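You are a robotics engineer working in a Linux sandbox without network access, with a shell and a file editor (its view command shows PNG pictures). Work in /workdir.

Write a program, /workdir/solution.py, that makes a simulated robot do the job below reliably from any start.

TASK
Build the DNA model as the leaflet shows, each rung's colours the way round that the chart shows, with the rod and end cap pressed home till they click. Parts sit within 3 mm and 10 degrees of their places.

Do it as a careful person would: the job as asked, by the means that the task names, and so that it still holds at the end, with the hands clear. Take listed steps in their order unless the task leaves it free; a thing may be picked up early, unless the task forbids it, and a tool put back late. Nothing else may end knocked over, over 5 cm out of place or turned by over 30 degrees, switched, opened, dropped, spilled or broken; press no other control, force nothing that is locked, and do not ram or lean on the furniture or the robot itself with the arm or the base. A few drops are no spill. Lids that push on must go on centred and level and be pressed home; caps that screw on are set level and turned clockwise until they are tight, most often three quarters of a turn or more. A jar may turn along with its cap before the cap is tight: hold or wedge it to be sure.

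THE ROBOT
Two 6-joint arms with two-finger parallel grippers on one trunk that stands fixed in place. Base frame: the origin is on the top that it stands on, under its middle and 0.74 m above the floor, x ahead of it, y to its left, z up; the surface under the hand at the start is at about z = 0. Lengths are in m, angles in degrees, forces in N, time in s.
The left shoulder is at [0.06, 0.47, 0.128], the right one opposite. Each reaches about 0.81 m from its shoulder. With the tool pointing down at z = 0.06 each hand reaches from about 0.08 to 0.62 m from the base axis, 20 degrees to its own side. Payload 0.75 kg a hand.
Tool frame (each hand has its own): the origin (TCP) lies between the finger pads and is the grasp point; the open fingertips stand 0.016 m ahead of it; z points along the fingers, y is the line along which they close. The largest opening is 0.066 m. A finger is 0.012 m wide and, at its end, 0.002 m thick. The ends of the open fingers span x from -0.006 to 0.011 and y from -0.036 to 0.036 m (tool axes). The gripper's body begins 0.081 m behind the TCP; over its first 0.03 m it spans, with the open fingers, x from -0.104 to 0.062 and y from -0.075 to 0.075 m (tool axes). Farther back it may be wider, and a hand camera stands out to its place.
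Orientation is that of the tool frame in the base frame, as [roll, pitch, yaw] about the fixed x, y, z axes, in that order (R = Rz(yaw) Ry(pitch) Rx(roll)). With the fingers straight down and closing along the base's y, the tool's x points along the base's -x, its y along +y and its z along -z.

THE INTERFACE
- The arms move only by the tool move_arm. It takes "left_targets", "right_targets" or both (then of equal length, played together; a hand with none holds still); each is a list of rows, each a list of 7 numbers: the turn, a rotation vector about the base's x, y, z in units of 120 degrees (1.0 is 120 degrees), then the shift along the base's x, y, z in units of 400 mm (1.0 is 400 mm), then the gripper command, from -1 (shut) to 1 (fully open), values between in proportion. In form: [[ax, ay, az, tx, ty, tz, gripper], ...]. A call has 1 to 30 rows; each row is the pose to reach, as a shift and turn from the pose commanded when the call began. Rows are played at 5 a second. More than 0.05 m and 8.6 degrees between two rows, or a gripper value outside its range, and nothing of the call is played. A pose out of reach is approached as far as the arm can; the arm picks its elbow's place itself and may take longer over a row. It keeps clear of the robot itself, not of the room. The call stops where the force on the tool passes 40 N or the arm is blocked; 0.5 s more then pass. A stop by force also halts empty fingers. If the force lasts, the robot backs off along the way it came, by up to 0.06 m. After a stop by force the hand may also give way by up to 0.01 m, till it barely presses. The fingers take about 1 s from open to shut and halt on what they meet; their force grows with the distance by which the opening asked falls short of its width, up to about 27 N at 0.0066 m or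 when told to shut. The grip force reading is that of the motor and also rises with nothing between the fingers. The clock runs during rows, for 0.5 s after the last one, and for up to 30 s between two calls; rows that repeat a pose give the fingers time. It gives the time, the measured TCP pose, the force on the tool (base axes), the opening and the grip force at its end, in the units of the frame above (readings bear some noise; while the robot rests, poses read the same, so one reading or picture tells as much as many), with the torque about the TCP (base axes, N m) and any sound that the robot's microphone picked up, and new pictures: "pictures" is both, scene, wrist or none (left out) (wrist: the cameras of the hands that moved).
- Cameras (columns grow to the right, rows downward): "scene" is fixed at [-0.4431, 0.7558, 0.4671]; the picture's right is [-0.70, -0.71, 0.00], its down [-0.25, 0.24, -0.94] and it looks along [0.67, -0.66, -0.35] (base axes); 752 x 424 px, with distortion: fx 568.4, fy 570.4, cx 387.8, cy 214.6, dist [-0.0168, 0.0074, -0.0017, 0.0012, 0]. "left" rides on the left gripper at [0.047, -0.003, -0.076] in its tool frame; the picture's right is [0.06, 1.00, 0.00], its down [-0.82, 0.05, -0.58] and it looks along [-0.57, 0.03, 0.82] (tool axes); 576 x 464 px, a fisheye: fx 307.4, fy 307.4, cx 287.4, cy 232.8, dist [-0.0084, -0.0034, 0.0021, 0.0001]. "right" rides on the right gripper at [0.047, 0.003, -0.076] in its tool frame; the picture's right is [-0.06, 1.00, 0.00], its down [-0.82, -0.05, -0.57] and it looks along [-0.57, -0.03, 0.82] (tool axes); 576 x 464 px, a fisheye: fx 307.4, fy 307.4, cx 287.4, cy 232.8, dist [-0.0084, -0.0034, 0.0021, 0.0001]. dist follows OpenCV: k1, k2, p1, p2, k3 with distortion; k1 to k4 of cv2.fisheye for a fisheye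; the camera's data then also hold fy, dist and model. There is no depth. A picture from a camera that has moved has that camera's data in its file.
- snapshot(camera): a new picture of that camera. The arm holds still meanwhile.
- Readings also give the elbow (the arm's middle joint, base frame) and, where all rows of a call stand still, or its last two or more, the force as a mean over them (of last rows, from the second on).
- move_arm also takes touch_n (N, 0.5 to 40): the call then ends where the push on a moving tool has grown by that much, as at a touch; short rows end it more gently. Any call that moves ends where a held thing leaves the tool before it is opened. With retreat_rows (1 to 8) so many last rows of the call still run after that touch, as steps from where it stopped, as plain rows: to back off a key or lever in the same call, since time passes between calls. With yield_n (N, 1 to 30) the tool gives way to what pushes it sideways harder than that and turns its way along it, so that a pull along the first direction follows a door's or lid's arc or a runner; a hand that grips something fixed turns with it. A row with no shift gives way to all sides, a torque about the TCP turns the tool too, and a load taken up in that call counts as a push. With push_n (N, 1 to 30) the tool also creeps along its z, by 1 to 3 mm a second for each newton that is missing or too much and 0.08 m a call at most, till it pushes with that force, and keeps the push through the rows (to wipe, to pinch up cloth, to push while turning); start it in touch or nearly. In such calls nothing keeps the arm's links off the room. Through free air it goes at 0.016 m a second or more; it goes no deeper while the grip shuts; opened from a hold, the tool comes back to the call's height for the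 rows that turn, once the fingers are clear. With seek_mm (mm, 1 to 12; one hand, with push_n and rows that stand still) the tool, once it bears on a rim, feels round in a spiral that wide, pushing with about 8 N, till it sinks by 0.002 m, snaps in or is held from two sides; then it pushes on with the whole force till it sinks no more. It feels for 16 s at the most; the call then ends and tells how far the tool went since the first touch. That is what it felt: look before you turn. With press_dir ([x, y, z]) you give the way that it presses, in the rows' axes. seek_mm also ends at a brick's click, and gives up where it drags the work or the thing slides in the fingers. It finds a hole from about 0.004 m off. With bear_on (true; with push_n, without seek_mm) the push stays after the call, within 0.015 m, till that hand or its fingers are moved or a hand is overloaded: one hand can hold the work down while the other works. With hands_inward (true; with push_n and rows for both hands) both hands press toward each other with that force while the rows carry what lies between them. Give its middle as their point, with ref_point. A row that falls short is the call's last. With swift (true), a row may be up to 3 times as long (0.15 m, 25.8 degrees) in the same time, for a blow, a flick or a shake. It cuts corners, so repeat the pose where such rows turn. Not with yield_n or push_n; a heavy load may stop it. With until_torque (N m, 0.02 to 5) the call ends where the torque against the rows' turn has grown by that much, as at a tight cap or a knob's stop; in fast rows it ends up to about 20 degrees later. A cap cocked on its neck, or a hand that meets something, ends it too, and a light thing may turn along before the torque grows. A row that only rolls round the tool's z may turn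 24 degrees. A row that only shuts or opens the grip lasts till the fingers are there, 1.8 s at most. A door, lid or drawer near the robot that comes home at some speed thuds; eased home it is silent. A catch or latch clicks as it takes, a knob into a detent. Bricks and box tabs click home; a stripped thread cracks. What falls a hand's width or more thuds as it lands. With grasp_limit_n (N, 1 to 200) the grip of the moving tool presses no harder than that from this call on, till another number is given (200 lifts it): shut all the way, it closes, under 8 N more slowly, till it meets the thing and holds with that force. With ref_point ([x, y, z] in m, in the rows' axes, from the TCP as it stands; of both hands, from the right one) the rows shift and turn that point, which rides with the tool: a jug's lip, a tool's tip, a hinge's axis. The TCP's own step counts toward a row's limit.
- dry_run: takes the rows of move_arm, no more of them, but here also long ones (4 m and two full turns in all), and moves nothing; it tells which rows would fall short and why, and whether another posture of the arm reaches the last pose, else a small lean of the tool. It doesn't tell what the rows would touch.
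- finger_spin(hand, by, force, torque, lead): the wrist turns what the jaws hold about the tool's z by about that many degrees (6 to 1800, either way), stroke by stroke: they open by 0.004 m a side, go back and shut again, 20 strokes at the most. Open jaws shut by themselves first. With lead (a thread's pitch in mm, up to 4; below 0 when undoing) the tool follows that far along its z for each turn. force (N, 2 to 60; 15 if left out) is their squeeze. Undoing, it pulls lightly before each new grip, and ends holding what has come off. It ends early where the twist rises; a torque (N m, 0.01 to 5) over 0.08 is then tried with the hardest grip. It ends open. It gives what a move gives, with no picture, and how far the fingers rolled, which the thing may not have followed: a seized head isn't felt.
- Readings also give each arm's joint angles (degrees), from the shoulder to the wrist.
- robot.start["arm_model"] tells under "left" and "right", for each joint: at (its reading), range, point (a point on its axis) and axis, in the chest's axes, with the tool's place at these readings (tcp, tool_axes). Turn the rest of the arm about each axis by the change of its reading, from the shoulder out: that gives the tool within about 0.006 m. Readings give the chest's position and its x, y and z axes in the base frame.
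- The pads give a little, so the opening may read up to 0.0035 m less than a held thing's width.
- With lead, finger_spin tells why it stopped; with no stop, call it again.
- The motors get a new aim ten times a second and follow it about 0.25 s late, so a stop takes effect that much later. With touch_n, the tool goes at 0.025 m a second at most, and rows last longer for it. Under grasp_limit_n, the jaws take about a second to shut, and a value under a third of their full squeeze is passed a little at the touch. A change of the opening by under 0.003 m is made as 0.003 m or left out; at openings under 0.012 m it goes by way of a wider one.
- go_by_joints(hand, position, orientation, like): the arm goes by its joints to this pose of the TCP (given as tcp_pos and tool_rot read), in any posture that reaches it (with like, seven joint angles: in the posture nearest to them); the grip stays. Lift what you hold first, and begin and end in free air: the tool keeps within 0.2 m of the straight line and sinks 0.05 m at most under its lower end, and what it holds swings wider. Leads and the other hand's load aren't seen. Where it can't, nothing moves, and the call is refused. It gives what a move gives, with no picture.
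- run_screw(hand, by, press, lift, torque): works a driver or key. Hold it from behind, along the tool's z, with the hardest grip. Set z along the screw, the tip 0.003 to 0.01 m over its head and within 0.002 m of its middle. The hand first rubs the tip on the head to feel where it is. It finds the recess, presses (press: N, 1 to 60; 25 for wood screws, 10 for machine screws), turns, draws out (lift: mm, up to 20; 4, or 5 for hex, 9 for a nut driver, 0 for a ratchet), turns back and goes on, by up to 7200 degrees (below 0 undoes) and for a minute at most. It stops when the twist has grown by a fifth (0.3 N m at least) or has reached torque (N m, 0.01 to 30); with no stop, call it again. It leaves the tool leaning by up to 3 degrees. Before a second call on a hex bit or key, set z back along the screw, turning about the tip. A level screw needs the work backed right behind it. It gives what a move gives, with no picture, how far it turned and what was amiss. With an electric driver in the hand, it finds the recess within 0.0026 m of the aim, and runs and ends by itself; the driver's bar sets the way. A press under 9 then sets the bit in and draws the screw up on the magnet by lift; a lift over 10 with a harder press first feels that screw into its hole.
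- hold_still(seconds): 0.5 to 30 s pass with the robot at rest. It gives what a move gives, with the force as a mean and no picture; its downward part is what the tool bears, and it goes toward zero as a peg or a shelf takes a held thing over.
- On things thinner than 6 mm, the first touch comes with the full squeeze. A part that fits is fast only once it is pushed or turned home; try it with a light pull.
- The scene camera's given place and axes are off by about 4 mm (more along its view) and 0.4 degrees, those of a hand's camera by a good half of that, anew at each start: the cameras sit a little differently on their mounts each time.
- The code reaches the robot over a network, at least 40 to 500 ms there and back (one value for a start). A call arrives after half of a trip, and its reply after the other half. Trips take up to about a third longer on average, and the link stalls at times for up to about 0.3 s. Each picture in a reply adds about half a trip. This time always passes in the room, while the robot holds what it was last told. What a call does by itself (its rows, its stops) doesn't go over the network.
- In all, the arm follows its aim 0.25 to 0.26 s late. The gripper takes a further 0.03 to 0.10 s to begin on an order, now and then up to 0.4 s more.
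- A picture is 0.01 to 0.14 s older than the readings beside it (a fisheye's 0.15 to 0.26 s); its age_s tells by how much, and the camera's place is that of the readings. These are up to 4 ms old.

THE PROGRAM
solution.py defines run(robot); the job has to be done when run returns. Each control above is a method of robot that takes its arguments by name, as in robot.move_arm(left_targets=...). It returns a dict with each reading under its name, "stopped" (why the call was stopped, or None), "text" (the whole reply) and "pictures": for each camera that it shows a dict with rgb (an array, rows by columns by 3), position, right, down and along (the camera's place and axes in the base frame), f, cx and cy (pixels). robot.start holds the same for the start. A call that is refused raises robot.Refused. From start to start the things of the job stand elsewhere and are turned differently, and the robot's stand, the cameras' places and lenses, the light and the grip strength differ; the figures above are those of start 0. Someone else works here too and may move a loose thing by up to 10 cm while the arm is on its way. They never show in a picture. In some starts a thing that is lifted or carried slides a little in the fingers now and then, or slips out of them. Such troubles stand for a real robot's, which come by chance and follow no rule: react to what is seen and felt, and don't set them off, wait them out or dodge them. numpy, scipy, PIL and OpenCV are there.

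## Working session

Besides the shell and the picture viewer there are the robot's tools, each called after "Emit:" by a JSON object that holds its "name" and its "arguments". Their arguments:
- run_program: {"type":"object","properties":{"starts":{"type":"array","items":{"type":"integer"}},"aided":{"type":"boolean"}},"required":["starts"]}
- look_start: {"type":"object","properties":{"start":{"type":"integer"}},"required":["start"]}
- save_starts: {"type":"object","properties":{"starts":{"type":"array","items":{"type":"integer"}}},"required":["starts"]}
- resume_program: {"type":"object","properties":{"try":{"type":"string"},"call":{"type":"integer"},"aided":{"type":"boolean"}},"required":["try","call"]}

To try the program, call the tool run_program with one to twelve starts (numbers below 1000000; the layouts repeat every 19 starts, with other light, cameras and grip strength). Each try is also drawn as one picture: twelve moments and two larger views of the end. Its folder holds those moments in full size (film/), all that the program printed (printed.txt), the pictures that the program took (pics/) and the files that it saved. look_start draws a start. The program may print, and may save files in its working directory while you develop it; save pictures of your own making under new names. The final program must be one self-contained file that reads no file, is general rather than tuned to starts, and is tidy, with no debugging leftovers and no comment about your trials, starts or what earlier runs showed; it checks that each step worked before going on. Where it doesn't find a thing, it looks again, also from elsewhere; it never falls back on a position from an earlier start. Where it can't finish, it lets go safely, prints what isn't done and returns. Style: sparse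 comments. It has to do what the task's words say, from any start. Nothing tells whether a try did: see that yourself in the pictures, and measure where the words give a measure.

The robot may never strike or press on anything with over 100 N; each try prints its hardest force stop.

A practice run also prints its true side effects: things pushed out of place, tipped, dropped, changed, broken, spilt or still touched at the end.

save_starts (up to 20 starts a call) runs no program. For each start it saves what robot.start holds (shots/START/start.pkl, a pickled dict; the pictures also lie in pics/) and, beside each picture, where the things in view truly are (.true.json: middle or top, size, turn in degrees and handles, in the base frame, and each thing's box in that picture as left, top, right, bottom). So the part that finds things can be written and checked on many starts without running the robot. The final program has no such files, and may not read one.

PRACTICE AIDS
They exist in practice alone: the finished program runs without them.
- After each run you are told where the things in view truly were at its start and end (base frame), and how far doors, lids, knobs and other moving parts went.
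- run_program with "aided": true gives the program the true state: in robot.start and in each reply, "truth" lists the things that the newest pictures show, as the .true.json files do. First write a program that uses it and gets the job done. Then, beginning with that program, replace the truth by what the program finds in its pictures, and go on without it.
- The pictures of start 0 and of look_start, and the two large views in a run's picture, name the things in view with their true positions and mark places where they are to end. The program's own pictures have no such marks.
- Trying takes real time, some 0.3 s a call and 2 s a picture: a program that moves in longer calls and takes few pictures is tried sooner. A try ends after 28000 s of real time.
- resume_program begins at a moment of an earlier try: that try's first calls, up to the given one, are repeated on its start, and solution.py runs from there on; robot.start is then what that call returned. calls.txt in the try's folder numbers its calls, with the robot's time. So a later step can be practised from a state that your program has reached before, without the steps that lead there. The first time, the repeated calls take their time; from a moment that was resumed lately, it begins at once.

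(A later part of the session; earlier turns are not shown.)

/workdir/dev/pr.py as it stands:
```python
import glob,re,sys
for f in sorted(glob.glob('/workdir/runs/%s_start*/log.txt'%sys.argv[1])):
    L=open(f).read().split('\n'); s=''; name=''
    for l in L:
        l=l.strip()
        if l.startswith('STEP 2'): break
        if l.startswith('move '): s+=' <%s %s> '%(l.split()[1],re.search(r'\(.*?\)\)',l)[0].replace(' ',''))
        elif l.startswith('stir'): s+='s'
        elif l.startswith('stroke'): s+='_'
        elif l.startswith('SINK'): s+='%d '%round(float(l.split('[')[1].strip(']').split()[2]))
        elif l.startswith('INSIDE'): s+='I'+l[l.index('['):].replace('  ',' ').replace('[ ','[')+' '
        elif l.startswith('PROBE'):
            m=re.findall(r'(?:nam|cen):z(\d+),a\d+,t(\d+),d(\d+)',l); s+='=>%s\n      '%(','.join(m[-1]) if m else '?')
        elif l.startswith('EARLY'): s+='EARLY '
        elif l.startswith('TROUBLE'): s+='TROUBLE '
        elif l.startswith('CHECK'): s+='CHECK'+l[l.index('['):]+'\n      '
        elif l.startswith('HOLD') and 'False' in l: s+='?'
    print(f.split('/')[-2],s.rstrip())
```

```bash
cd /workdir; python3 dev/pr.py 064; cat dev/tail.py
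```

```text
064_start111  <plate (0,90,(-12,0,24))> ss3 5 I[0.8 -0.7 2.9] __4 =>11,2,46
      s3 4 I[0.9 -0.3 1.5] 3 =>11,1,46
      ss__s__2 ss__s__7 ss__s__12 2 ss__s__7 ss__s__12 ss__s__11 I[-1.9 -2.7 15.1] s2 ss__s__7 I[-0.8 -0.  5.9] ____7 =>11,7,45
      3 ss__s__8 ss__s__11 3 ss__s__7 2 ss__s__8 3 ss__s__8 I[-0.4 0.  6.5] ____8 =>11,10,45
      s3 ss__s__8 ss__3 ss__s__8 ss__s__3 ss__s__8 ss__s__3 ss__s__4 I[-0.9 0.2 7.9] ____10 =>11,10,45
      ss__s__4 ss__s__4 ss__s__4 ss__s__12 2 ss__s__8 I[-1.2 -0.3 6.3] ____20 =>25,10,46
      ?0 5 ?I[-0.1 0.2 6. ] ____26 CHECK[-2.8  0.   4.5 -5.2  0.9 -0.2] False
      TROUBLE CHECK[-1.9  0.   6.  -3.9  2.9  1. ] False
      TROUBLE CHECK[-1.8 -0.1  5.4 -4.   2.7  1. ] False
      TROUBLE
064_start120  <plate (0,112,(22,0,24))> ss__-1 1 I[0.4 1.4 -1.7] 1 =>11,0,46
      0 2 I[0.3 0.9 -0.9] 1 =>11,0,46
      ss3 1 I[-1.7 0.8 -1.5] 1 =>11,0,46
      ss__s__6 ss__1 1 I[-1.4 0.4 -1.2] 1 =>11,0,46
      0 1 I[-1.5 -0.2 -1.8] 1 =>11,1,46
      0 1 I[-2.5 0.8 -1.7] 2 =>12,0,46
      ss__-1 1 I[-0.  0.9 -1.7] 1 CHECK[-0.9 -1.  -0.6 -0.8  0.3  0.7] False
064_start121  <plate (0,112,(22,0,24))> ss__s2 -1 ?I[-0.8 -6.9 -2.6] ss_0 0 ?I[-0.8 -6.8 -2.4] s3 0 ?I[0.3 -6.8 -2.1] ss__s2 0 ?I[-1.7 -6.9 -2. ] ss1 0 ?I[-0.6 -6.9 -1.9] 0 2 ?I[-2.2 0.3 0.4] 2 =>12,8,46
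      ss__s2 0 ?I[-0.8 -6.8 -2. ] ss__s2 -1 ?I[-1. -7. -2.5] 2 3 ?I[-2.4 0.3 2.1] 3 =>14,6,45
      0 3 ?I[-0.1 0.8 1. ] 0 =>11,6,46
      ss__s1 0 I[1.4 -6.9 -2.4] ss__s3 0 I[-0. -7.1 -2.2] 2 0 ?I[1. -0.3 -1.5] 0 =>11,3,46
      ss__s__2 2 ?I[-5. -0.4 1.1] 2 =>13,7,46
      ss__s__0 3 ?I[0.3 -0.4 1.6] 0 =>12,3,46
      0 0 ?I[-2.2 -0.3 -1.5] 0 CHECK[ 0.2 -1.  -0.4  1.6 -0.3 -0.4] False
064_start122  <plate (0,112,(22,0,24))> s2 2 ?I[3.4 0.4 0.9] 3 =>11,8,46
      ss__s__6 -1 0 ?I[1.4 0.7 -1.2] 1 =>11,1,46
      ss_1 0 ?I[-1.3 -7.1 -1.4] ss__s__-3 1 ?I[0.2 -0.6 -1. ] 0 =>11,0,46
      s2 0 ?I[1. -0.4 -1.2] 1 =>11,2,46
      1 1 ?I[1.5 -0.4 -0.8] 1 =>11,3,46
      2 1 ?I[1.6 -0.7 -0.5] 1 =>11,2,46
      -1 1 ?I[-1.8 0.1 -0.9] 1 CHECK[ 0.4 -0.5 -0.7 -0.1  0.1  0.1] False
064_start123  <plate (0,90,(0,0,24))> 2 1 I[-0. -0.9 0. ] 2 =>11,0,46
      1 1 I[-0.4 0.1 0. ] 3 =>11,1,46
      ss__s_1 4 I[1.5 0.3 2.7] 4 =>11,4,46
      0 2 I[0.7 0.1 1.5] 3 =>11,2,45
      0 1 I[-0.3 -0.  0.1] 2 =>11,0,46
      ss__s__6 ss-1 1 I[2.1 -6.8 -0.2] ss__s3 2 I[0.8 -0.6 0.3] 1 =>11,0,46
      1 1 I[-0.5 0.4 -0.3] 2 CHECK[-0.5  0.2 -0.4  2.1 -0.5 -0.3] False
064_start124  <plate (0,90,(-22,0,24))> 2 2 I[1.6 0.6 0.9] 3 =>11,9,46
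      0 2 I[3.7 0.3 1.2] 3 =>11,9,45
      s3 2 I[2.6 0.3 0.9] 3 =>11,9,45
      ss__s__7 ss3 2 I[0.6 0.2 0.9] 3 =>11,9,45
      0 2 I[1. -0.2 1.1] 3 =>11,8,46
      ss-1 2 I[2.6 0.1 1.1] 3 =>11,9,45
      -1 2 I[0.1 0.3 0.7] 2 CHECK[-0.5 -0.9 -0.4  0.6  0.2  0.3] False
064_start125  <plate (0,112,(22,0,24))> ss__s__6 s2 0 I[-1.9 0.4 -1.4] 1 =>11,1,45
      ss__s__5 ss__s__6 ss__s__6 s2 1 I[-0.9 0.1 -1.3] 1 =>11,1,45
      s2 1 ?I[0.7 0.5 -1.2] 1 =>11,0,46
      s2 1 I[-1.  0.3 -0.8] 2 =>11,3,45
      2 6 ?I[-3.2 0.6 4.1] _4 =>13,7,47
      0 2 ?I[-0.7 -0.1 0.7] 3 =>11,9,46
      0 2 ?I[-2.7 0.1 0.6] 2 CHECK[-2.6 -0.6  5.2  1.7  7.6  0.1] False
       <plate (0,112,(22,0,24))> ss2 1 I[1.  0.8 -1. ] 1 =>11,1,45
      s2 1 I[-1.  0.3 -0.8] 1 =>11,2,45
      ss2 1 I[2.1 0.3 -0.6] 2 =>11,1,45
      ss1 1 I[2.  0.5 -0.4] 2 =>11,2,45
      -2 2 I[1.6 0.5 -0. ] 2 =>11,2,45
      s3 2 ?I[1.7 -0.2 0. ] 2 =>11,3,45
      s2 2 ?I[2.5 0. 0.1] 2 CHECK[ 0.5 -1.1 -0.6 -0.2 -0.4 -0.4] False
064_start350017  <plate (0,99,(-22,0,24))> s1 1 I[0.9 -0.1 -0.6] 1 =>11,1,46
      ss_3 1 I[0.1 0.8 0. ] 2 =>11,0,47
      ss__s__-1 3 I[1.9 6.9 1.4] ss__0 2 I[-0.7 0.8 1.3] 3 =>11,4,47
      2 3 I[0.8 0.7 2. ] 3 =>11,8,47
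      0 2 I[-0.9 0.2 1.3] 3 =>11,7,46
      -1 3 I[-0.2 1.4 1.4] 4 =>11,8,46
      ?-2 3 I[-0.1 1.3 1.6] 3 CHECK[-0.8 -0.9 -1.  -1.3  0.2 -0.1] False


import pickle as _pk, io as _io, traceback as _tb
np.set_printoptions(suppress=True, linewidth=200)
import builtins as _b
_LOG = []
def print(*a):
    if not _LOG: _LOG.append(open('log.txt', 'w'))
    _b.print(*a, file=_LOG[0], flush=True)
class _Rec:
    def __init__(s, robot):
        s._r, s.start, s.Refused, s.n, s.last = robot, robot.start, robot.Refused, 0, robot.start
        s.truth = robot.start.get('truth', []); s._f = open('rec.pkl', 'wb'); _pk.dump(('start', {}, robot.start), s._f)
    def __getattr__(s, name):
        def call(**kw):
            r = getattr(s._r, name)(**kw); s.n += 1
            if 'time' in r: s.last = r
            if 'truth' in r and r.get('pictures'): s.truth = r['truth']
            _pk.dump((name, kw, r), s._f); s._f.flush()
            extra = [k for k in r if k not in _KNOWN and not k.startswith(('left', 'right'))]
            if extra: print('   REPLY', s.n, {k: r[k] for k in extra})
            return r
        return call
_KNOWN = ('head pan, tilt', 'hardest press of base, trunk or arm so far', 'stops so far', 'stopped', 'text', 'time', 'chest position', 'chest axes', 'truth', 'pictures', 'taken')
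_J = {}
class _Un(_pk.Unpickler):
    def find_class(s, m, n): return globals()[n] if n in ('Job', 'Arm', 'Room', 'Thing', 'Geometry', 'Grip') else super().find_class(m, n)
def _plain(o, seen):
    if type(o).__name__ in ('Job', 'Arm', 'Room', 'Thing', 'Geometry', 'Grip'):
        if id(o) not in seen:
            seen[id(o)] = d = {'__c': type(o).__name__}
            d.update({k: _plain(v, seen) for k, v in o.__dict__.items() if k not in ('robot', 'shape')})
        return seen[id(o)]
    if isinstance(o, (list, tuple)): return type(o)(_plain(v, seen) for v in o)
    return o
def _live(o, seen, robot=None):
    if isinstance(o, dict) and '__c' in o:
        if id(o) not in seen:
            seen[id(o)] = x = object.__new__(globals()[o['__c']])
            x.__dict__.update({k: _live(v, seen, robot) for k, v in o.items() if k != '__c'})
            if o['__c'] == 'Thing': x.shape = SHAPES[x.kind]
            if o['__c'] in ('Arm', 'Job'): x.robot = robot
            for k, v in dict(Thing=dict(fallen=False, laid=np.zeros(3)), Arm=dict(shunned=[], wall=-.65), Job=dict(searches=0, aim=None, placed=None, seat=None, unpressed=False)).get(o['__c'], {}).items(): x.__dict__.setdefault(k, v)
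        return seen[id(o)]
    if isinstance(o, (list, tuple)): return type(o)(_live(v, seen, robot) for v in o)
    return o
class _Stop(BaseException): pass
def _tower():
    tr = getattr(_J['robot'], 'truth', [])
    f = [t for t in tr if 'foot' in t['name']]
    if not f: return ''
    f = f[0]; c = np.array(f['centre'])
    on = sorted([t for t in tr if t is not f and norm(np.array(t['centre'][:2]) - c[:2]) < .05 and t['centre'][2] > .02], key=lambda t: t['centre'][2])
    return 'foot %s %d | ' % (f['centre'][:2], f['yaw']) + ' '.join('%s:z%d,a%d,t%d,d%d' % (t['name'][:3], t['foot_top_z'][0] * 1000 + .5, (t['yaw'] - f['yaw']) % 360, t['tilt'], norm(np.array(t['centre'][:2]) - c[:2]) * 1000 + .5) for t in on)
def checkpoint(job):
    robot, k = _J['robot'], len(job.room.model) - 1
    _pk.dump((_plain(job, {}), k, robot.n), open('ck%02d.pkl' % k, 'wb'))
    print('TRUE', _tower())
    print('STEP', k, (STEPS + [('done',)])[k][0], 'after call', robot.n, 't %.0f' % robot.last['time'])
    if k >= STOP: raise _Stop()
def note_trouble(kind, error):
    _J.setdefault('troubles', []).append('%d:%s:%s' % (_J['robot'].n, kind, str(error)[:70]))
    print('TRUE', _tower())
    if len(_J["troubles"]) > (7 if STOP > 3 else 2): raise _Stop()
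def show(v, thing, share, count, before, S=2):
    job, n = _J['job'], _J['robot'].n
    d = untwist(inv(before) @ thing.T) / np.r_[[MM] * 3, [DEG] * 3]
    print('  ', n, 'fit', thing.kind, 'share %.2f' % share, count, d.round(1))
    things, tag = job.room.things, 'v'
    _pk.dump((_plain(job, {}), before, [a.geometry for a in job.arms].index(v.geometry), v.opening), open('st%03d_%s.pkl' % (n, tag), 'wb')) if STATES else 0
    im = cv2.resize(np.ascontiguousarray(v.rgb[:, :, ::-1]).astype(np.uint8), None, fx=S, fy=S, interpolation=cv2.INTER_CUBIC)
    for t in things:
        if norm(t.p - v.eye) > .42: continue
        W = move(t.T, outline(t.shape, move(inv(t.T), v.eye))[0])
        ok = cast(things, v.eye, unit(W - v.eye))[0] > norm(W - v.eye) - .0012
        for u in np.clip(v.project(W[ok]), -9, 999): cv2.circle(im, tuple(np.round((u + .5) * S - .5).astype(int).tolist()), 1, (255, 0, 255), -1)
    cv2.imwrite('ov%03d_%s.jpg' % (n, tag), im)
def run(robot):
    robot = _Rec(robot)
    try:
        if RESUME:
            d, _, robot.n = _pk.load(open(RESUME, 'rb'))
            job = _live(d, {}, robot)
        else: job = Job(robot)
        _J['job'], _J['robot'] = job, robot
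        job.build()
    except _Stop: pass
    except Exception as e:
        print(_tb.format_exc()); _b.print('FAILED', repr(e), [f.name for f in _tb.extract_tb(e.__traceback__)][1:])
    _b.print(len(job.room.model) - 1, 'steps;', _J.get('troubles', ''))
    print('END', _tower())
```

```bash
cd /workdir; grep -n "PROBE\|CHECK\|TROUBLE\|TRUE" runs/064_start111/log.txt | cut -c1-200; tail -75 runs/064_start111/log.txt | cut -c1-170
```

```text
9:TRUE foot [0.195, 0.036] -88 | 
44:PROBE plate (0, 90, (-12, 0, 24)) 17 foot [0.195, 0.036] -88 | nam:z11,a0,t2,d46
65:PROBE plate (0, 90, (-12, 0, 24)) 13 foot [0.195, 0.036] -88 | nam:z11,a0,t1,d46
202:PROBE plate (0, 90, (-12, 0, 24)) 114 foot [0.193, 0.031] -85 | nam:z11,a359,t7,d45
311:PROBE plate (0, 90, (-12, 0, 24)) 90 foot [0.193, 0.031] -85 | nam:z11,a0,t10,d45
430:PROBE plate (0, 90, (-12, 0, 24)) 101 foot [0.193, 0.031] -85 | nam:z11,a0,t10,d45
533:PROBE plate (0, 90, (-12, 0, 24)) 87 foot [0.193, 0.03] -84 | nam:z25,a358,t10,d46
568:   CHECK plate [-2.8  0.   4.5 -5.2  0.9 -0.2] False
575:  TROUBLE plate the grip missed
576:TRUE foot [0.193, 0.03] -84 | nam:z20,a358,t92,d33
591:   CHECK plate [-1.9  0.   6.  -3.9  2.9  1. ] False
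598:  TROUBLE plate the grip missed
599:TRUE foot [0.193, 0.03] -84 | nam:z20,a358,t92,d33
614:   CHECK plate [-1.8 -0.1  5.4 -4.   2.7  1. ] False
621:  TROUBLE plate the grip missed
622:TRUE foot [0.193, 0.03] -84 | nam:z20,a358,t92,d33
   HOLD plate False [ 0.9 -0.6  6.3 -0.3 -3.8  0.4]
   INSIDE plate [-0.1  0.2  6. ]
   glide right 6 [-0.6  0.8 -5.7] 0.0 [-0.3 -6.4 10.7] [ 0.29  1.55 -0.46  0.32 -0.4   0.07]
   stroke [ 0.6 -0.8  5.7]
   stroke [ 0.5 -3.7 12.3]
   stroke [-0.7  1.8 16.3]
   stroke [-2.  -6.4 22.3]
   SINK plate [-2.3  7.1 26.3]
   glide right 60 [1.5 1.5 1.4] 0.47 [ 0.  -0.7 -2. ] [-0.27 -0.8  -0.33 -0.08  0.1   0.08]
   glide right 22 [0.1 0.  2.3] 0.43 [-0.6  0.8  1.8] [-0.27  0.7   0.3  -0.05 -0.07  0.2 ]
   508 fit foot share 0.61 157 [ 0.1  1.3 -1.8  0.1 -0.   0. ]
   508 fit plate share 0.16 0 [-1.6 -0.2 -0.   0.1 -3.5  0.2]
   508 fit plate share 0.12 0 [-0.7  0.4 -1.3  8.  -4.6  0. ]
   508 fit plate share 0.39 0 [-2.8  0.   4.5 -5.2  0.9 -0.2]
   508 fit plate share 0.23 0 [ 1.6 -0.2  5.8  7.2 -3.9  0.6]
   508 fit plate share 0.48 0 [-1.9  0.5  7.5  0.8  0.3 -1. ]
   508 fit plate share 0.18 0 [-6.4  0.1  5.7  6.1  8.3 -0.3]
   508 fit plate share 0.38 0 [-3.3  0.5  7.5  0.7  2.5  0.3]
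   THERE plate 0.185 0.227
   CHECK plate [-2.8  0.   4.5 -5.2  0.9 -0.2] False
   glide right 42 [-0.4 -2.2 -1.8] 0.1 [0.8 0.3 1.8] [ 0.26  0.68  0.33  0.13 -0.1  -0.2 ]
   glide right 9 [ 1.2 -0.1  0.6] 0.59 [ 1.5  6.9 -0.5] [ 0.27 -0.86  0.3  -0.07 -0.08  0.01]
   glide right 4 [-2.  -0.5  1.1] 0.35 [1.8 1.5 2. ] [ 0.27  0.79  0.33 -0.   -0.04  0.15]
   glide right 4 [ 0.6 -0.   0.6] 0.23 [1.  1.9 1.9] [ 0.21  0.82  0.27  0.13 -0.02 -0.2 ]
   opening 0.0 [ 0.2  1.   1.3  0.   0.  -0.2]
   glide right 62 [2.5 2.1 0.5] 0.56 [-0.2  0.1 -2.5] [-0.27 -0.72 -0.33 -0.13  0.1   0.2 ]
  TROUBLE plate the grip missed
TRUE foot [0.193, 0.03] -84 | nam:z20,a358,t92,d33
locate foot 0.87
  ways [[4.21, 0.74], [4.85, 0.92]]
locate holder 1.0
  ways [[1.79, 0.89], [1.22, 0.81]]
  SEARCH [('cap', 0.27, 0.26), ('red', 0.05, 0.26), ('red', 0.25, -0.26), ('red', 0.27, -0.49), ('red', 0.4, 0.36), ('red', 0.41, 0.25), ('red', 0.41, 0.46), ('spacer', 0
   544 fit foot share 0.76 202 [-0.6  0.6 -1.6  0.1 -0.1  0.1]
   544 fit plate share 0.14 0 [ 0.4  0.1  0.1 -0.6 -4.7  0. ]
   544 fit plate share 0.13 0 [-0.4  0.6 -1.5  7.8 -5.2 -0.1]
   544 fit plate share 0.35 0 [-0.2  0.2  4.6 -6.   1.6 -0.1]
   544 fit plate share 0.13 0 [  4.2   0.8   3.2   5.  -20.6   0.2]
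   544 fit plate share 0.38 0 [-0.9  0.   6.3 -3.4  0.7 -1. ]
   544 fit plate share 0.39 0 [-9.8  0.4  4.1  2.2 19.5  0.6]
   544 fit plate share 0.36 0 [-1.9  0.   6.  -3.9  2.9  1. ]
   THERE plate 0.182 0.221
   CHECK plate [-1.9  0.   6.  -3.9  2.9  1. ] False
   glide right 42 [-0.6 -1.5 -1.5] 0.4 [0.4 1.2 1.8] [ 0.26  0.84  0.33  0.03 -0.09 -0.18]
   glide right 9 [-0.6 -0.2  0.5] 0.24 [0.9 0.6 1.6] [ 0.27  0.85  0.24  0.13  0.05 -0.18]
   glide right 5 [0.6 1.1 2.4] 0.55 [ 0.6 -1.7  1. ] [ 0.27  0.74  0.33  0.06 -0.1  -0.15]
   glide right 2 [-0.6 -0.8 -0.5] 0.18 [0.6 1.  1.6] [ 0.27  0.68  0.33 -0.13 -0.1  -0.03]
   opening 0.0 [-0.5 -1.1 -0.1  0.2 -0.1 -0.1]
   glide right 60 [ 1.7  0.4 -0.9] 0.28 [ 0.1 -0.5 -1.1] [-0.27 -0.7  -0.33  0.13  0.1   0.17]
  TROUBLE plate the grip missed
TRUE foot [0.193, 0.03] -84 | nam:z20,a358,t92,d33
locate foot 0.88
  ways [[4.3, 0.77], [4.9, 0.89]]
locate holder 0.96
  ways [[4.25, 0.78], [3.61, 0.72]]
  SEARCH [('cap', 0.27, 0.26), ('red', 0.05, 0.26), ('red', 0.25, -0.26), ('red', 0.27, -0.49), ('red', 0.4, 0.36), ('red', 0.41, 0.25), ('red', 0.41, 0.46), ('spacer', 0
   580 fit foot share 0.75 206 [-0.8  0.5 -1.5  0.1 -0.  -0. ]
   580 fit plate share 0.18 0 [ 0.4  0.  -1.  -1.  -4.9  0.2]
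   580 fit plate share 0.14 0 [-0.   0.5 -1.1  8.7 -4.9 -0.2]
   580 fit plate share 0.37 0 [ 0.2  0.2  4.1 -5.7  1.5 -0.1]
   580 fit plate share 0.15 0 [  4.3   0.7   6.2   5.7 -11.8   0.8]
   580 fit plate share 0.35 0 [-1.6  0.   5.4 -3.8  0.4 -1.1]
   580 fit plate share 0.38 0 [-9.1  0.3  5.5  4.1 20.   0.5]
   580 fit plate share 0.38 0 [-1.8 -0.1  5.4 -4.   2.7  1. ]
   THERE plate 0.182 0.22
   CHECK plate [-1.8 -0.1  5.4 -4.   2.7  1. ] False
   glide right 42 [-1.6 -2.  -0.3] 0.26 [0.4 0.8 1.6] [ 0.27  0.73  0.33 -0.08 -0.1  -0.16]
   glide right 8 [-1.4  0.2  1. ] 0.26 [0.2 0.3 2.1] [ 0.27  0.85  0.19 -0.13  0.09  0.2 ]
   glide right 4 [0.2 1.  2.3] 0.41 [-0.4 -3.3 -0.4] [ 0.25  0.78  0.07  0.03 -0.1   0.2 ]
   glide right 2 [ 1.5 -0.6  1.5] 0.29 [0.8 2.2 0.7] [ 0.16  0.67  0.33  0.03 -0.1   0.18]
   opening 0.0 [-0.2  1.9  1.8 -0.5  0.2  0. ]
   glide right 62 [ 1.2  2.1 -0.3] 0.49 [ 0.2 -1.3 -2.8] [-0.27 -0.77 -0.33 -0.12 -0.05  0.2 ]
  TROUBLE plate the grip missed
TRUE foot [0.193, 0.03] -84 | nam:z20,a358,t92,d33
END foot [0.193, 0.03] -84 | nam:z20,a358,t92,d33
```

```bash
cd /workdir; sed -n 66,202p runs/064_start111/log.txt | cut -c1-150; ls runs/064_start111 | head -80 | tr '\n' ' '
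```

```text
   glide right 45 [ 1.5  1.6 -0.3] 0.28 [-0.3  0.2 -2.9] [-0.04 -0.74 -0.33  0.05  0.1  -0.19]
   93 fit foot share 0.99 143 [ 0.6 -0.3 -1.5  0.1 -0.  -0.2]
   93 fit plate share 1.00 60 [ 0.  -0.1 -0.   0.1  0.1  0. ]
   HOLD plate True [ 1.  -0.4  1.7 -0.3  0.5  0.2]
   glide right 51 [-1.5 -0.5 -1.8] 0.68 [ 2.   8.9 -0.3] [ 0.27 -0.76  0.28 -0.01  0.03  0.2 ]
   glide right 4 [1.3 0.1 1.6] 0.13 [ 0.  -1.5  0.2] [ 0.2   0.86  0.18 -0.05  0.1   0.09]
   glide right 8 [0.9 0.1 0. ] 0.14 [ 0.2 -0.1  1.8] [-0.27  0.87  0.33  0.04 -0.1  -0.2 ]
   glide right 5 [ 0.2 -0.1 -0.4] 0.24 [-0.1 -0.3  1.8] [-0.27  0.8   0.33  0.06 -0.1  -0.2 ]
   glide right 4 [ 0.  -0.5 -1.4] 0.15 [-0.2  2.4  6. ] [-0.27  0.76  0.33  0.03 -0.1  -0.2 ]
   glide right 11 [-0.4 -2.  -9.1] 0.93 [-0.3  0.7 16.2] [-0.24  1.65  0.69 -0.03 -0.33 -0.26]
   stir [0.4 2.  9.1]
   stir [-0.2  0.3  9. ]
   stroke [ 1.3 -1.4  8.2]
   stroke [ 1.2 -3.5  8.8]
   stir [1.5 1.1 4.7]
   stroke [ 1.1 -2.3  3.6]
   stroke [ 1.8 -6.   4.2]
   SINK plate [2.3 5.8 1.9]
   glide right 9 [-1.6 -3.9 -7.2] 1.52 [1.8 9.4 2.1] [ 0.4  -0.18  0.5  -0.24  0.56  0.41]
   stir [1.6 3.9 7.2]
   stir [ 1.1 -0.4  6.9]
   stroke [ 1.3 -0.1  6.9]
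   stroke [ 1.6 -4.   7.4]
   stir [2.2 2.7 6.9]
   stroke [ 1.3 -1.9  7.1]
   stroke [ 1.7 -6.1  7.6]
   SINK plate [1.9 6.  7. ]
   glide right 31 [1.2 0.9 1.9] 0.34 [ 0.4  0.4 -2.6] [ 0.25 -0.86 -0.33 -0.13  0.1   0.2 ]
   117 fit foot share 1.00 147 [ 0.2 -0.3 -1.5  0.  -0.   0.1]
   117 fit plate share 0.87 52 [ 0.9 -0.   0.2 -0.1 -0.3 -0. ]
   HOLD plate True [ 0.2 -0.4  1.9 -0.3  0.2  0.2]
   glide right 50 [-0.7 -1.9 -3.3] 0.34 [1.5 9.  0.5] [ 0.27 -0.86  0.33  0.01 -0.1   0.2 ]
   glide right 6 [-0.2  0.2  0.1] 0.41 [ 2.4  8.7 -0.3] [ 0.24 -0.72  0.07 -0.07  0.1   0.19]
   glide right 9 [1.  0.7 2.7] 0.28 [0.2 1.4 2.1] [0.2  0.83 0.18 0.08 0.01 0.03]
   glide right 3 [-0.5 -0.2 -0.1] 0.23 [0.5 0.3 0.6] [ 0.17  0.8   0.33 -0.03 -0.1  -0.2 ]
   glide right 4 [-0.1 -0.2 -2.3] 0.23 [0.6 2.7 9.4] [ 0.09  0.87  0.33  0.13 -0.1  -0.2 ]
   glide right 12 [ -0.1  -1.9 -11.7] 0.88 [ 0.1 -1.8 16.5] [ 0.06  1.78  0.98  0.15 -0.79 -0.13]
   stir [ 0.1  1.9 11.7]
   stir [-1.4 -0.4 11.8]
   stroke [-2.1 -1.6 12. ]
   stroke [-2.2 -3.7 11.8]
   stir [-1.1  2.5 11.7]
   stroke [-2.3 -1.7 11.9]
   stroke [-2.6 -6.  11.9]
   SINK plate [-1.1  5.1 11.7]
   glide right 31 [2.2 2.5 2.3] 0.52 [-0.1 -0.8 -2.7] [ 0.14 -0.78 -0.33 -0.13  0.1   0.13]
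   133 fit foot share 1.00 143 [-0.1  0.2 -1.3  0.1 -0.  -0.1]
   133 fit plate share 0.87 53 [ 0.1 -0.   0.3 -0.  -0.5 -0. ]
   HOLD plate True [ 0.2 -0.4  2.1 -0.2 -0.2  0.2]
   glide right 50 [ 0.2 -1.8 -4.9] 0.46 [ 1.1  7.7 -0.2] [ 0.24 -0.86  0.33  0.13 -0.1   0.2 ]
   glide right 7 [ 2.2 -0.1  0.3] 0.45 [ 2.4  7.9 -0.2] [ 0.16 -0.67  0.17 -0.03  0.06  0.2 ]
   glide right 9 [-0.2  1.1  1.9] 0.42 [-0.4 -0.2  2.1] [-0.27  0.79  0.31 -0.07 -0.1   0.07]
   glide right 3 [-0.2 -0.2  0.1] 0.26 [-0.6 -0.3  0.9] [-0.27  0.78  0.33  0.13 -0.1  -0.2 ]
   glide right 3 [-0.3 -0.4  1.4] 0.35 [0.3 2.4 0.8] [-0.16  0.8   0.21  0.04  0.1  -0.15]
   glide right 8 [-0.5 -0.  -2.5] 0.3 [1.3 0.6 5.5] [ 0.34  1.21  0.2  -0.17 -0.04 -0.17]
   SINK plate [0.5 0.  2.5]
   glide right 8 [-0.8 -0.4 -6.9] 0.38 [ 1.2  0.7 11.1] [ 0.37  1.45  0.63 -0.19 -0.62 -0.05]
   stir [0.8 0.4 6.9]
   stir [ 0.5 -1.5  6.8]
   stroke [ 0.6 -1.7  7. ]
   stroke [ 0.4 -4.7  7.7]
   stir [0.8 2.6 6.8]
   stroke [ 0.4 -3.2  7.2]
   stroke [ 0.6 -7.8  8.4]
   SINK plate [0.9 5.1 7. ]
   glide right 31 [0.8 0.8 0.2] 0.26 [ 0.3  0.4 -2.8] [ 0.27 -0.73 -0.33 -0.09  0.1   0.2 ]
   150 fit foot share 1.00 145 [-0.2  0.2 -1.3  0.  -0.   0. ]
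   150 fit plate share 0.88 53 [ 0.4  0.   0.2 -0.  -0.3 -0. ]
   HOLD plate True [-0.1 -0.3  2.2 -0.2 -0.5  0.2]
   glide right 50 [-1.4 -2.3 -2.8] 0.44 [ 1.5  7.8 -0.5] [ 0.27 -0.86  0.33 -0.11 -0.1   0.2 ]
   glide right 6 [-0.9  0.6  0.3] 0.31 [ 1.6  8.6 -0.8] [ 0.27 -0.76  0.13 -0.1   0.08  0.15]
   glide right 9 [0.8 1.1 3.3] 0.35 [-0.1 -1.8  0.4] [ 0.22  0.8   0.19 -0.13 -0.02 -0.2 ]
   glide right 2 [ 0.5 -0.5 -0.5] 0.41 [0.2 0.7 1.8] [ 0.18  0.78  0.33 -0.13 -0.1  -0.05]
   glide right 4 [ 0.7 -0.2 -2.4] 0.26 [ 0.5  3.  10.3] [ 0.01  0.86  0.33 -0.03 -0.1   0.08]
   glide right 12 [  0.2  -1.5 -11.8] 0.83 [-1.  -3.3 17.5] [-0.3   1.85  0.87  0.09 -0.82 -0.38]
   stir [-0.2  1.5 11.8]
   stir [-1.4  0.5 11.6]
   stroke [-1.6 -0.4 11.4]
   stroke [-1.3 -2.8 11.6]
   stir [-0.4  3.3 11.5]
   stroke [-2.3 -1.8 11.3]
   stroke [-2.5 -4.9 11.5]
   SINK plate [-1.1  5.8 11.8]
   glide right 31 [2.8 0.7 2.6] 0.3 [-0.2 -1.4 -2.1] [ 0.09 -0.82 -0.33  0.    0.1   0.16]
   166 fit foot share 0.99 142 [ 0.3 -0.3 -1.4  0.1 -0.   0. ]
   166 fit plate share 0.93 57 [ 0.1 -0.   0.3 -0.  -0.5 -0. ]
   HOLD plate True [ 0.1 -0.3  2.4 -0.2 -1.   0.2]
   glide right 51 [-1.8 -1.5 -2. ] 0.53 [ 1.3  7.8 -0.3] [ 0.27 -0.84  0.33 -0.1  -0.05  0.2 ]
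   glide right 5 [-0.2  1.2  1.6] 0.46 [0.6 1.1 1.4] [0.27 0.86 0.01 0.01 0.1  0.02]
   glide right 7 [ 0.6 -0.1  0.1] 0.42 [0.3 1.1 2. ] [ 0.2   0.86  0.28  0.13 -0.04 -0.2 ]
   glide right 5 [0.7 0.1 0.9] 0.46 [0.2 0.9 1.9] [ 0.18  0.8   0.33  0.   -0.1  -0.04]
   glide right 3 [ 0.7  0.1 -2.2] 0.5 [-1.9 -5.6  5.7] [ 0.14  0.75  0.33 -0.13 -0.1   0.2 ]
   glide right 12 [ -0.   -2.1 -11.4] 0.96 [-0.5 -2.2 17.5] [ 0.03  1.8   0.88  0.08 -0.65  0.07]
   stir [ 0.   2.1 11.4]
   stir [-0.9  0.4 11.1]
   stroke [-1.2 -0.  11.2]
   stroke [-1.4 -2.3 11.5]
   stir [-0.1  4.3 11.4]
   stroke [-2.  -0.8 11.3]
   stroke [-2.4 -5.8 11.3]
   SINK plate [-0.3  6.7 11.2]
   180 fit foot share 0.74 91 [-0.7  0.6 -0.9  0.  -0.   0. ]
   180 fit plate share 0.95 58 [ 0.2  0.   0.3 -0.  -0.7 -0. ]
   HOLD plate True [ 0.1 -0.3  2.6 -0.2 -1.8  0.1]
   INSIDE plate [-1.9 -2.7 15.1]
   glide right 31 [1.6 0.2 3.5] 0.26 [-0.2 -0.8 -2.8] [ 0.06 -0.86 -0.33  0.13  0.1  -0.11]
   183 fit foot share 1.00 138 [ 0.4 -0.6 -1.5  0.1 -0.  -0.1]
   183 fit plate share 0.98 60 [ 0.3 -0.   0.3  0.  -0.6  0. ]
   HOLD plate True [-0.  -0.3  2.7 -0.2 -2.4  0.1]
   glide right 48 [-0.2 -1.8 -3.3] 0.49 [ 2.1  8.3 -0.3] [ 0.27 -0.82  0.33  0.09 -0.1   0.2 ]
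   glide right 6 [-0.3  0.1  0.7] 0.33 [0.6 1.5 2.2] [0.26 0.86 0.15 0.13 0.1  0.2 ]
   glide right 8 [1.1 1.1 0.2] 0.41 [-0.1  2.   1.7] [ 0.25  0.86  0.31  0.03 -0.1   0.2 ]
   glide right 5 [-0.3 -0.1  0.6] 0.19 [1.1 0.4 1.8] [ 0.24  0.79  0.33 -0.08 -0.1   0.2 ]
   glide right 3 [-0.4 -0.2  0.3] 0.42 [0.3 2.1 1.6] [ 0.26  0.76  0.33  0.13 -0.06  0.04]
   glide right 9 [-0.5 -1.  -4.3] 0.43 [0.7 0.6 6.1] [ 0.27  1.18  0.58  0.21 -0.29 -0.4 ]
   stir [0.5 1.  4.3]
   SINK plate [0.3 1.8 2.4]
   glide right 8 [-0.6 -2.1 -6.6] 0.7 [-0.6 -1.9  8.1] [-0.18  1.29  0.83  0.03 -0.39 -0.37]
   stir [0.6 2.1 6.6]
   stir [0.3 1.7 6.6]
   stroke [0.1 1.7 6.9]
   stroke [-0.1  0.4  7.5]
   stir [0.4 1.7 6.8]
   stroke [0.4 0.4 7.2]
   stroke [-0.2 -2.6  7.9]
   SINK plate [ 0.1 -0.6  7.1]
   199 fit foot share 0.71 79 [ 2.3 -0.4 -0.8  0.  -0.   1.8]
   199 fit plate share 0.96 22 [ 0.   0.4  0.2 -0.1 -0.2  0.3]
   HOLD plate True [ 0.   0.1  2.9 -0.1 -2.6  0.4]
   INSIDE plate [-0.8 -0.   5.9]
   glide right 8 [-0.1 -2.3 -6.6] 0.56 [2.  4.5 3.5] [ 0.19 -0.51  1.02  0.27 -0.59 -0.46]
   stroke [0.1 2.3 6.6]
   stroke [-0.5  0.2  7. ]
   stroke [-0.4  1.4  6.7]
   stroke [-0.7 -2.2  7.5]
   SINK plate [-0.6 -0.3  7.1]
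PROBE plate (0, 90, (-12, 0, 24)) 114 foot [0.193, 0.031] -85 | nam:z11,a359,t7,d45
calls.txt ck00.pkl film film.png log.txt ov053_v.jpg ov062_v.jpg ov072_v.jpg ov079_v.jpg ov088_v.jpg ov093_v.jpg ov117_v.jpg ov133_v.jpg ov150_v.jpg ov166_v.jpg ov180_v.jpg ov183_v.jpg ov199_v.jpg ov208_v.jpg ov225_v.jpg ov241_v.jpg ov258_v.jpg ov275_v.jpg ov290_v.jpg ov299_v.jpg ov317_v.jpg ov338_v.jpg ov362_v.jpg ov378_v.jpg ov392_v.jpg ov401_v.jpg ov417_v.jpg ov433_v.jpg ov449_v.jpg ov465_v.jpg ov480_v.jpg ov489_v.jpg ov497_v.jpg ov508_v.jpg ov544_v.jpg ov580_v.jpg pics printed.txt rec.pkl solution.py st053_v.pkl st062_v.pkl st072_v.pkl st079_v.pkl st088_v.pkl st093_v.pkl st117_v.pkl st133_v.pkl st150_v.pkl st166_v.pkl st180_v.pkl st183_v.pkl st199_v.pkl st208_v.pkl st225_v.pkl st241_v.pkl st258_v.pkl st275_v.pkl st290_v.pkl st299_v.pkl st317_v.pkl st338_v.pkl st362_v.pkl st378_v.pkl st392_v.pkl st401_v.pkl st417_v.pkl st433_v.pkl st449_v.pkl st465_v.pkl st480_v.pkl st489_v.pkl st497_v.pkl st508_v.pkl st544_v.pkl 
```

```bash
cd /workdir; grep -n "def sink" -A60 bak/src_058/h_task.py | head -90; grep -n "def stir" -A12 bak/src_058/*.py; cat dev/ptilt2.py
```

```text
229:    def sink(arm, target, slack, radii):
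230-        """Lowers a part to a pose, stirring it in ever wider circles if it catches. Tells whether it got there."""
231-        arm.glide(target, 2.5 * MM, free=False)
232-        for radius in radii:
233-            if (arm.T - target)[2, 3] > slack:
234-                print('   stir', radius, ((arm.T - target)[:3, 3] / MM).round(1)) #dbg
235-                arm.play([ik(arm.side, shift(*p) @ target) for p in CIRCLE * radius * MM], free=False)
236-        print('   SINK', arm.held.kind, ((arm.T - target)[:3, 3] / MM).round(1)) #dbg
237-        return (arm.T - target)[2, 3] < slack
238-
239-    def enter(self, arm, seat):
240-        """Sets a part on its opening, and lifts it off again to try anew, till it sinks in."""
241-        kind = arm.held.kind
242-        (top, hover), depths = mouth(kind, seat), [9 * MM] if kind in LOOSE else [6 * MM, 11 * MM]
243-        for guess in GUESSES:
244-            firm = self.see_hold(arm, self.take_aim(arm, self.tool_at(arm, seat, top + hover)))
245-            rim = shift(*guess + self.nudge) @ self.tool_at(arm, seat, top)
246-            reached = kind not in LOOSE or arm.reaches(raised(rim, 12 * MM), self.tool_at(arm, seat, 0))
247-            if not reached:
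248-                print('   BEYOND REACH') #dbg
249-                arm.shunned.append(ik(arm.side, self.aim[1]))
250-            if not (firm and reached):
251-                arm.pinch = copy(arm.pinch)
252-                return False
253-            stages = [z for z in (hover / MM - 3, 30, 21) if z < hover / MM - 2 and arm.reaches(raised(rim, z * MM))]
254-            free = arm.creep(rim, DOWN, stages + [12, 7, 3.5])
255-            sunk = (self.sink(arm, raised(rim, -depth), depth / 2, () if kind in LOOSE else STIR) for depth in depths)
256-            if free and all(sunk) or arm.clicked:
257-                return True
258-            early = (arm.T - rim)[2, 3]
259-            if kind not in LOOSE and early > 3 * MM:
260-                print('   EARLY', early) #dbg
261-                arm.hold = arm.hold @ shift(z=-early)
262-            arm.glide(raised(arm.T, hover + 5 * MM), 8 * MM)
263-        raise Trouble('it does not go in')
264-
265-    def lower(self, arm, seat):
266-        """Brings a part down to its seat, and presses it home if it is one that clicks."""
267-        kind, height = arm.held.kind, (arm.held.T - self.foot.T @ seat)[2, 3]
268-        for left in np.linspace(height, 8 * MM, int(height / .07) + 2)[1:] if height > 14 * MM else ():
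269-            if arm.glide(self.tool_at(arm, seat, left), 6 * MM)[2] < -12 * MM:
270-                return
271-        self.sink(arm, self.tool_at(arm, seat, -2 * MM), 4 * MM, STIR if kind == 'plate' else ())
272-        if kind in CLICKING and not arm.clicked:
273-            arm.press(PINCH, 24, (10 if kind == 'rod' else 3) * MM)
274-
275-    def release(self, arm, seat):
276-        self.placed = arm, arm.held, seat
277-        with suppress(Trouble):
278-            self.lower(arm, seat)
279-        arm.let_go()
280-        arm.glide(arm.T @ BACK)
281-
282-    def see_seat(self, view, part, due):
283-        """Finds a part that has been let go on the model. Tells whether it is there."""
284-        others, trials = [t for t in self.room.things if t is not part], []
285-        for way in [UPRIGHT] + AMISS.get(part.kind, []):
286-            part.T = due @ way
287-            share = fit([view], [part], others, IN_SLOT if part.kind == 'plate' else ON_ROD)[0]
288-            trials.append((view.mismatch(others + [part], due[:3, 3], .06), part.T))
289-            show(view, part, share, 0, due) #dbg
from st import *
run=sys.argv[1]; L=open('/workdir/runs/%s/log.txt'%run).read().split('\n')
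for i,l in enumerate(L):
    if 'STEP 1' in l: break
    m=re.match(r'\s+(\d+) fit plate ',l)
    if m and 'HOLD' in L[i+1] and int(sys.argv[2])<=int(m[1])<=int(sys.argv[3]):
        n=int(m[1]); job,arm,v,truth=state(run,n)
        t=[t for t in truth or [] if 'plate' in t['name']]
        print(l.strip()[:40],L[i+1][13:],'tilt %.1f'%(tilt(arm.held.T)/DEG),t and t[0]['tilt'])
    elif re.search('SINK|EARLY|TROUBLE',l) and m is None and 'n' in dir() and n<=int(sys.argv[3]) and n>=int(sys.argv[2]): print('      ',l.strip())
```

```bash
cd /workdir; grep -n "def fit" -A62 src/c_vision.py; grep -n "def refit" -A16 src/e_room.py; grep -n "def mismatch" -A14 src/c_vision.py; cat dev/st.py
```

```text
233:def fit(views, group, scene, spread, reaches=(10, 7, 4, 2.5, 2), frame=None):
234-    """Moves things as one body onto their outlines. Gives the share of edges that match, and their number."""
235-    lead, scene = group[0], [t for t in scene if t not in group] + group
236-    start = frame = lead.T if frame is None else frame
237-    within = inv(frame) @ lead.T
238-    prior = np.diag((spread * np.r_[[1] * 5, .001 if lead.kind in ROUND else 1]) ** -2)
239-    for reach in reaches:
240-        links = [(v, t, *v.edges(t, scene, reach)) for v in views for t in group if t is lead or t.kind not in SWAYING]
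241-        for _ in range(4):
242-            H, b, matched = prior.copy(), prior @ untwist(inv(start) @ frame), 0
243-            for view, thing, P, n, found, weight, _ in links:
244-                r, J = view.misfit(thing.T, P, n, found)
245-                J = J @ carry_over(inv(view.T) @ frame)
246-                weight = weight / (1 + (r / (.2 * reach + .3)) ** 2)
247-                H, b = H + J.T @ (J * weight[:, None]), b + J.T @ (weight * r)
248-                matched += int((np.abs(r) < 1.2).sum())
249-            frame = frame @ twist(-np.linalg.solve(H, b))
250-            put(group, frame @ within)
251-    return matched / max(sum(link[-1] for link in links), 1), matched
252-
253-
254-def match_face(view, T, scene, marks):
255-    """How well marks on the upper face of a spacer at T match the picture, for each of the turns in HALF_TURN."""
256-    P = np.dstack([*np.mgrid[-13:13.1:.4, -13:13.1:.4], np.full((66, 66), 16)]) * MM
257-    ring, P = np.abs(norm(P[..., :2]) - 9.7 * MM) < 3.1 * MM, move(T, P)
258-    rays = unit(P - view.eye).reshape(-1, 3)
259-    ring &= cast(scene, view.eye, rays)[0].reshape(ring.shape) > norm(P - view.eye)
260-
261-    def detail(image):
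262-        soft = [cv2.GaussianBlur(image * ring, (0, 0), s) / (cv2.GaussianBlur(ring * 1., (0, 0), s) + 1e-9) for s in (1, 6)]
263-        return unit((soft[0] - soft[1])[ring])
264-
265-    seen = detail(np.log(view.sample(view.rgb, view.project(P)).mean(2) + 5.))
266-    model, scores = Thing('spacer', T), []
267-    model.shape = model.shape[1:] + marks
268-    for a in HALF_TURN:
269-        model.T = T @ turn(a + TEETH_TURN)
270-        scores.append(seen @ detail(cast([model], view.eye, rays)[1][:, 1].reshape(ring.shape)))
271-    return np.array(scores)
272-
273-
274-def find_teeth(view, spacer, scene):
275-    """Turns the spacer to where its two teeth show. Tells whether they show clearly."""
276-    scores = match_face(view, spacer.T, [t for t in scene if t is not spacer], TEETH)
277-    k = scores.argmax()
278-    clear = scores[k] > np.roll(scores, -k)[12:-11].max() + .12
279-    print('   teeth', round(HALF_TURN[k] / DEG), round(scores[k], 2), round(np.roll(scores, -k)[12:-11].max(), 2)) #dbg
280-    if clear:
281-        spacer.T = spacer.T @ turn(HALF_TURN[k])
282-    return clear
283-
284-
285-def settle(views, part, scene):
286-    """Finds how a fallen part rests, by comparing each way with the pictures. Tells whether it was seen."""
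287-    others, rung = [t for t in scene if t is not part], part.kind in PAIRS
288-    rests = [UPRIGHT, OVERTURNED] + (ON_EDGE if rung else [turn(a * DEG) @ LYING for a in range(0, 360, 15)])
289-    trials = [Thing(part.kind, on_table(part.T @ shift(*MIDDLE)) @ rest) for rest in rests]
290-    costs, shares, grooved = np.array([-.004 * trial.T[:3, 2] @ part.laid for trial in trials]), np.zeros(len(rests)), 0
291-    spread, reaches = ANY_WAY if rung else UNSURE, (14, 9, 5, 3, 2)
292-    for view in views:
293-        for k, trial in enumerate(trials):
294-            shares[k] += fit([view], [trial], others, spread, reaches, shift(*trial.middle))[0]
295-            costs[k] += view.mismatch(others + [trial], part.middle, .06 if rung else .025)
136:    def refit(self, view, group, spread, least=.4, **how):
137-        """Fits things that are known roughly; leaves them as they were if the picture does not bear them out."""
138-        before = group[0].T
139-        share, count = fit([view], group, self.things, spread, **how)
140-        show(view, group[0], share, count, before) #dbg
141-        keep_turn(group, before)
142-        if share < least or count < 8:
143-            put(group, before)
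144-        return share >= least and count >= 8
145-
146-    def confirm(self, view, part):
147-        """Finds a part from close by. A loose one that is not there is forgotten."""
148-        if part in self.stored:
149-            return self.refit(view, self.stored, UNSURE, .18)
150-        if tilt(part.T) > 50 * DEG:
151-            seen = not view.lacks(part)
152-        else:
158:    def mismatch(self, scene, centre, radius):
159-        """How unlike the picture a scene looks round a point."""
160-        across = np.mgrid[-1:1:60j, -1:1:60j, :1].reshape(3, -1).T
161-        P = centre + radius * across[norm(across) < 1] @ self.T[:3, :3].T
162-        P = P[self.shows(P)]
163-        if not len(P):
164-            return 1
165-        seen = self.sample(self.rgb, self.project(P)) / self.table
166-        d = np.log((seen + .1) / (cast(scene, self.eye, unit(P - self.eye))[1] + .1))
167-        light = d.mean(1)
168-        return np.minimum(norm(d - light[:, None]) + .5 * np.abs(light), .5).mean()
169-
170-    def edges(self, thing, scene, reach):
171-        """Matches a thing's outline: its points, their normals and pixels in the picture, weights, number sought."""
172-        P, ways = outline(thing.shape, move(inv(thing.T), self.eye))
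"""Loads a saved state with its view."""
import sys, pickle, glob, re
from util import *
exec(open('/workdir/dev/sol.py').read().split('def run(robot)')[0], globals())
_t = open('/workdir/dev/tail.py').read()
exec(_t[_t.index('def _live'):_t.index('class _Stop')], globals())
np.set_printoptions(suppress=True, linewidth=200)
_R = {}
live = _live
def state(run, n):
    path = '/workdir/runs/' + run
    if run not in _R: _R.clear(); _R[run] = recs(path)
    R = _R[run]
    f = sorted(glob.glob(path + '/st%03d_*.pkl' % n))[0]
    d, before, k, opening = pickle.load(open(f, 'rb'))
    job = _live(d, {})
    m = re.search(r"RESUME, STATES = \d+, '(.*)'", open(path + '/solution.py').read()).group(1)
    off = pickle.load(open(m, 'rb'))[2] if m else 0
    arm = job.arms[k]
    r = R[n - off][2]
    return job, arm, View(r['pictures'][arm.side], arm.geometry, opening), r.get('truth')
def crop(v, P, half=45, S=4, gain=1):
    u, w = v.project(P)
    im = cv2.getRectSubPix(np.clip(v.rgb[:, :, ::-1] * gain, 0, 255).astype(np.uint8), (2 * half, 2 * half), (float(u), float(w)))
    return cv2.resize(im, None, fx=S, fy=S, interpolation=cv2.INTER_CUBIC)
```

View /workdir/runs/064_start111/ov150_v.jpg

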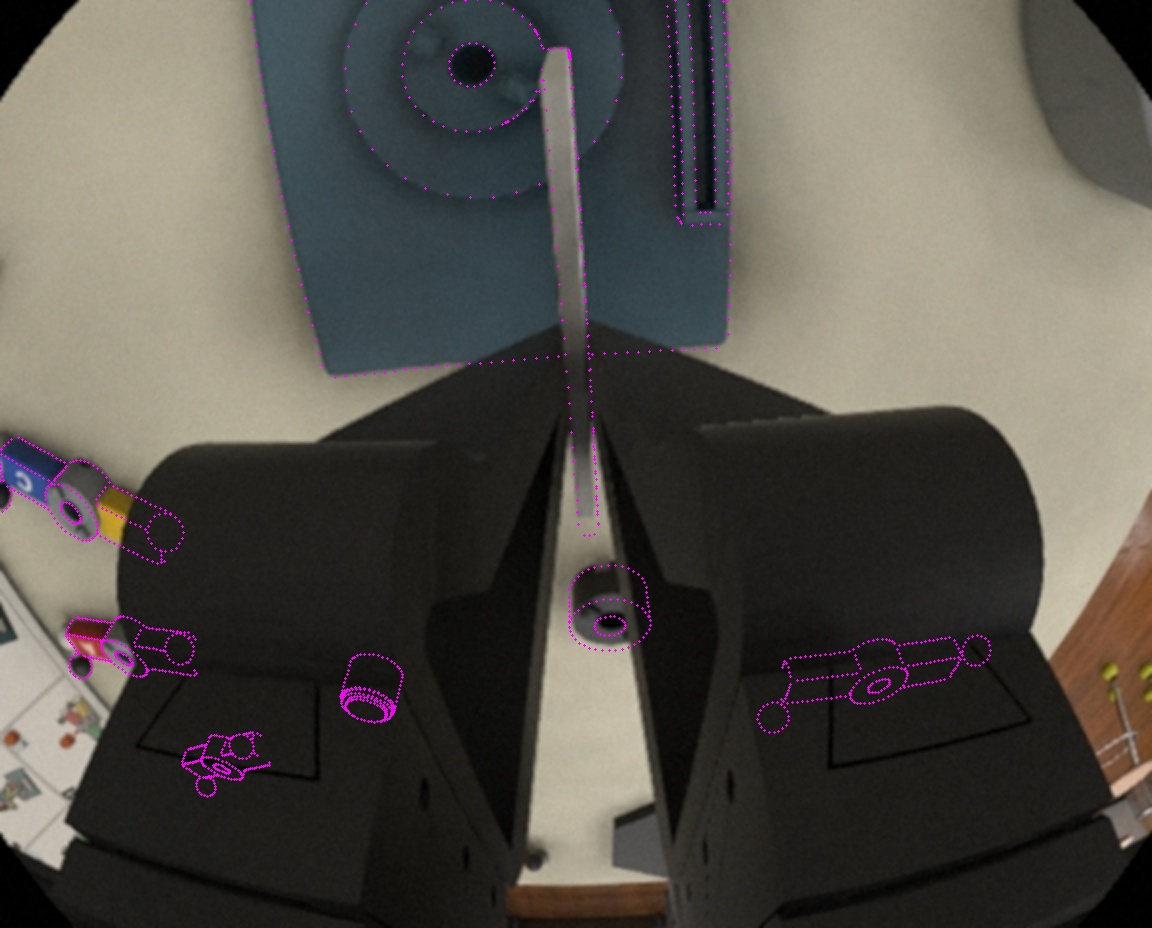

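```bash
cd /workdir; cp -r src bak/src_064; cd dev; cat > /tmp/ed.py <<'EOF'
from sub import *
f='h_task'
import inspect
EOF
cat sub.py
```

```text
def sub(f,a,b):
    p='/workdir/src/'+f; s=open(p).read(); assert s.count(a)==1,(f,a,s.count(a)); open(p,'w').write(s.replace(a,b))
def cut(f,a,b,new):
    p='/workdir/src/'+f; s=open(p).read(); i=s.index(a); j=s.index(b,i) if b else len(s); open(p,'w').write(s[:i]+new+s[j:])
```

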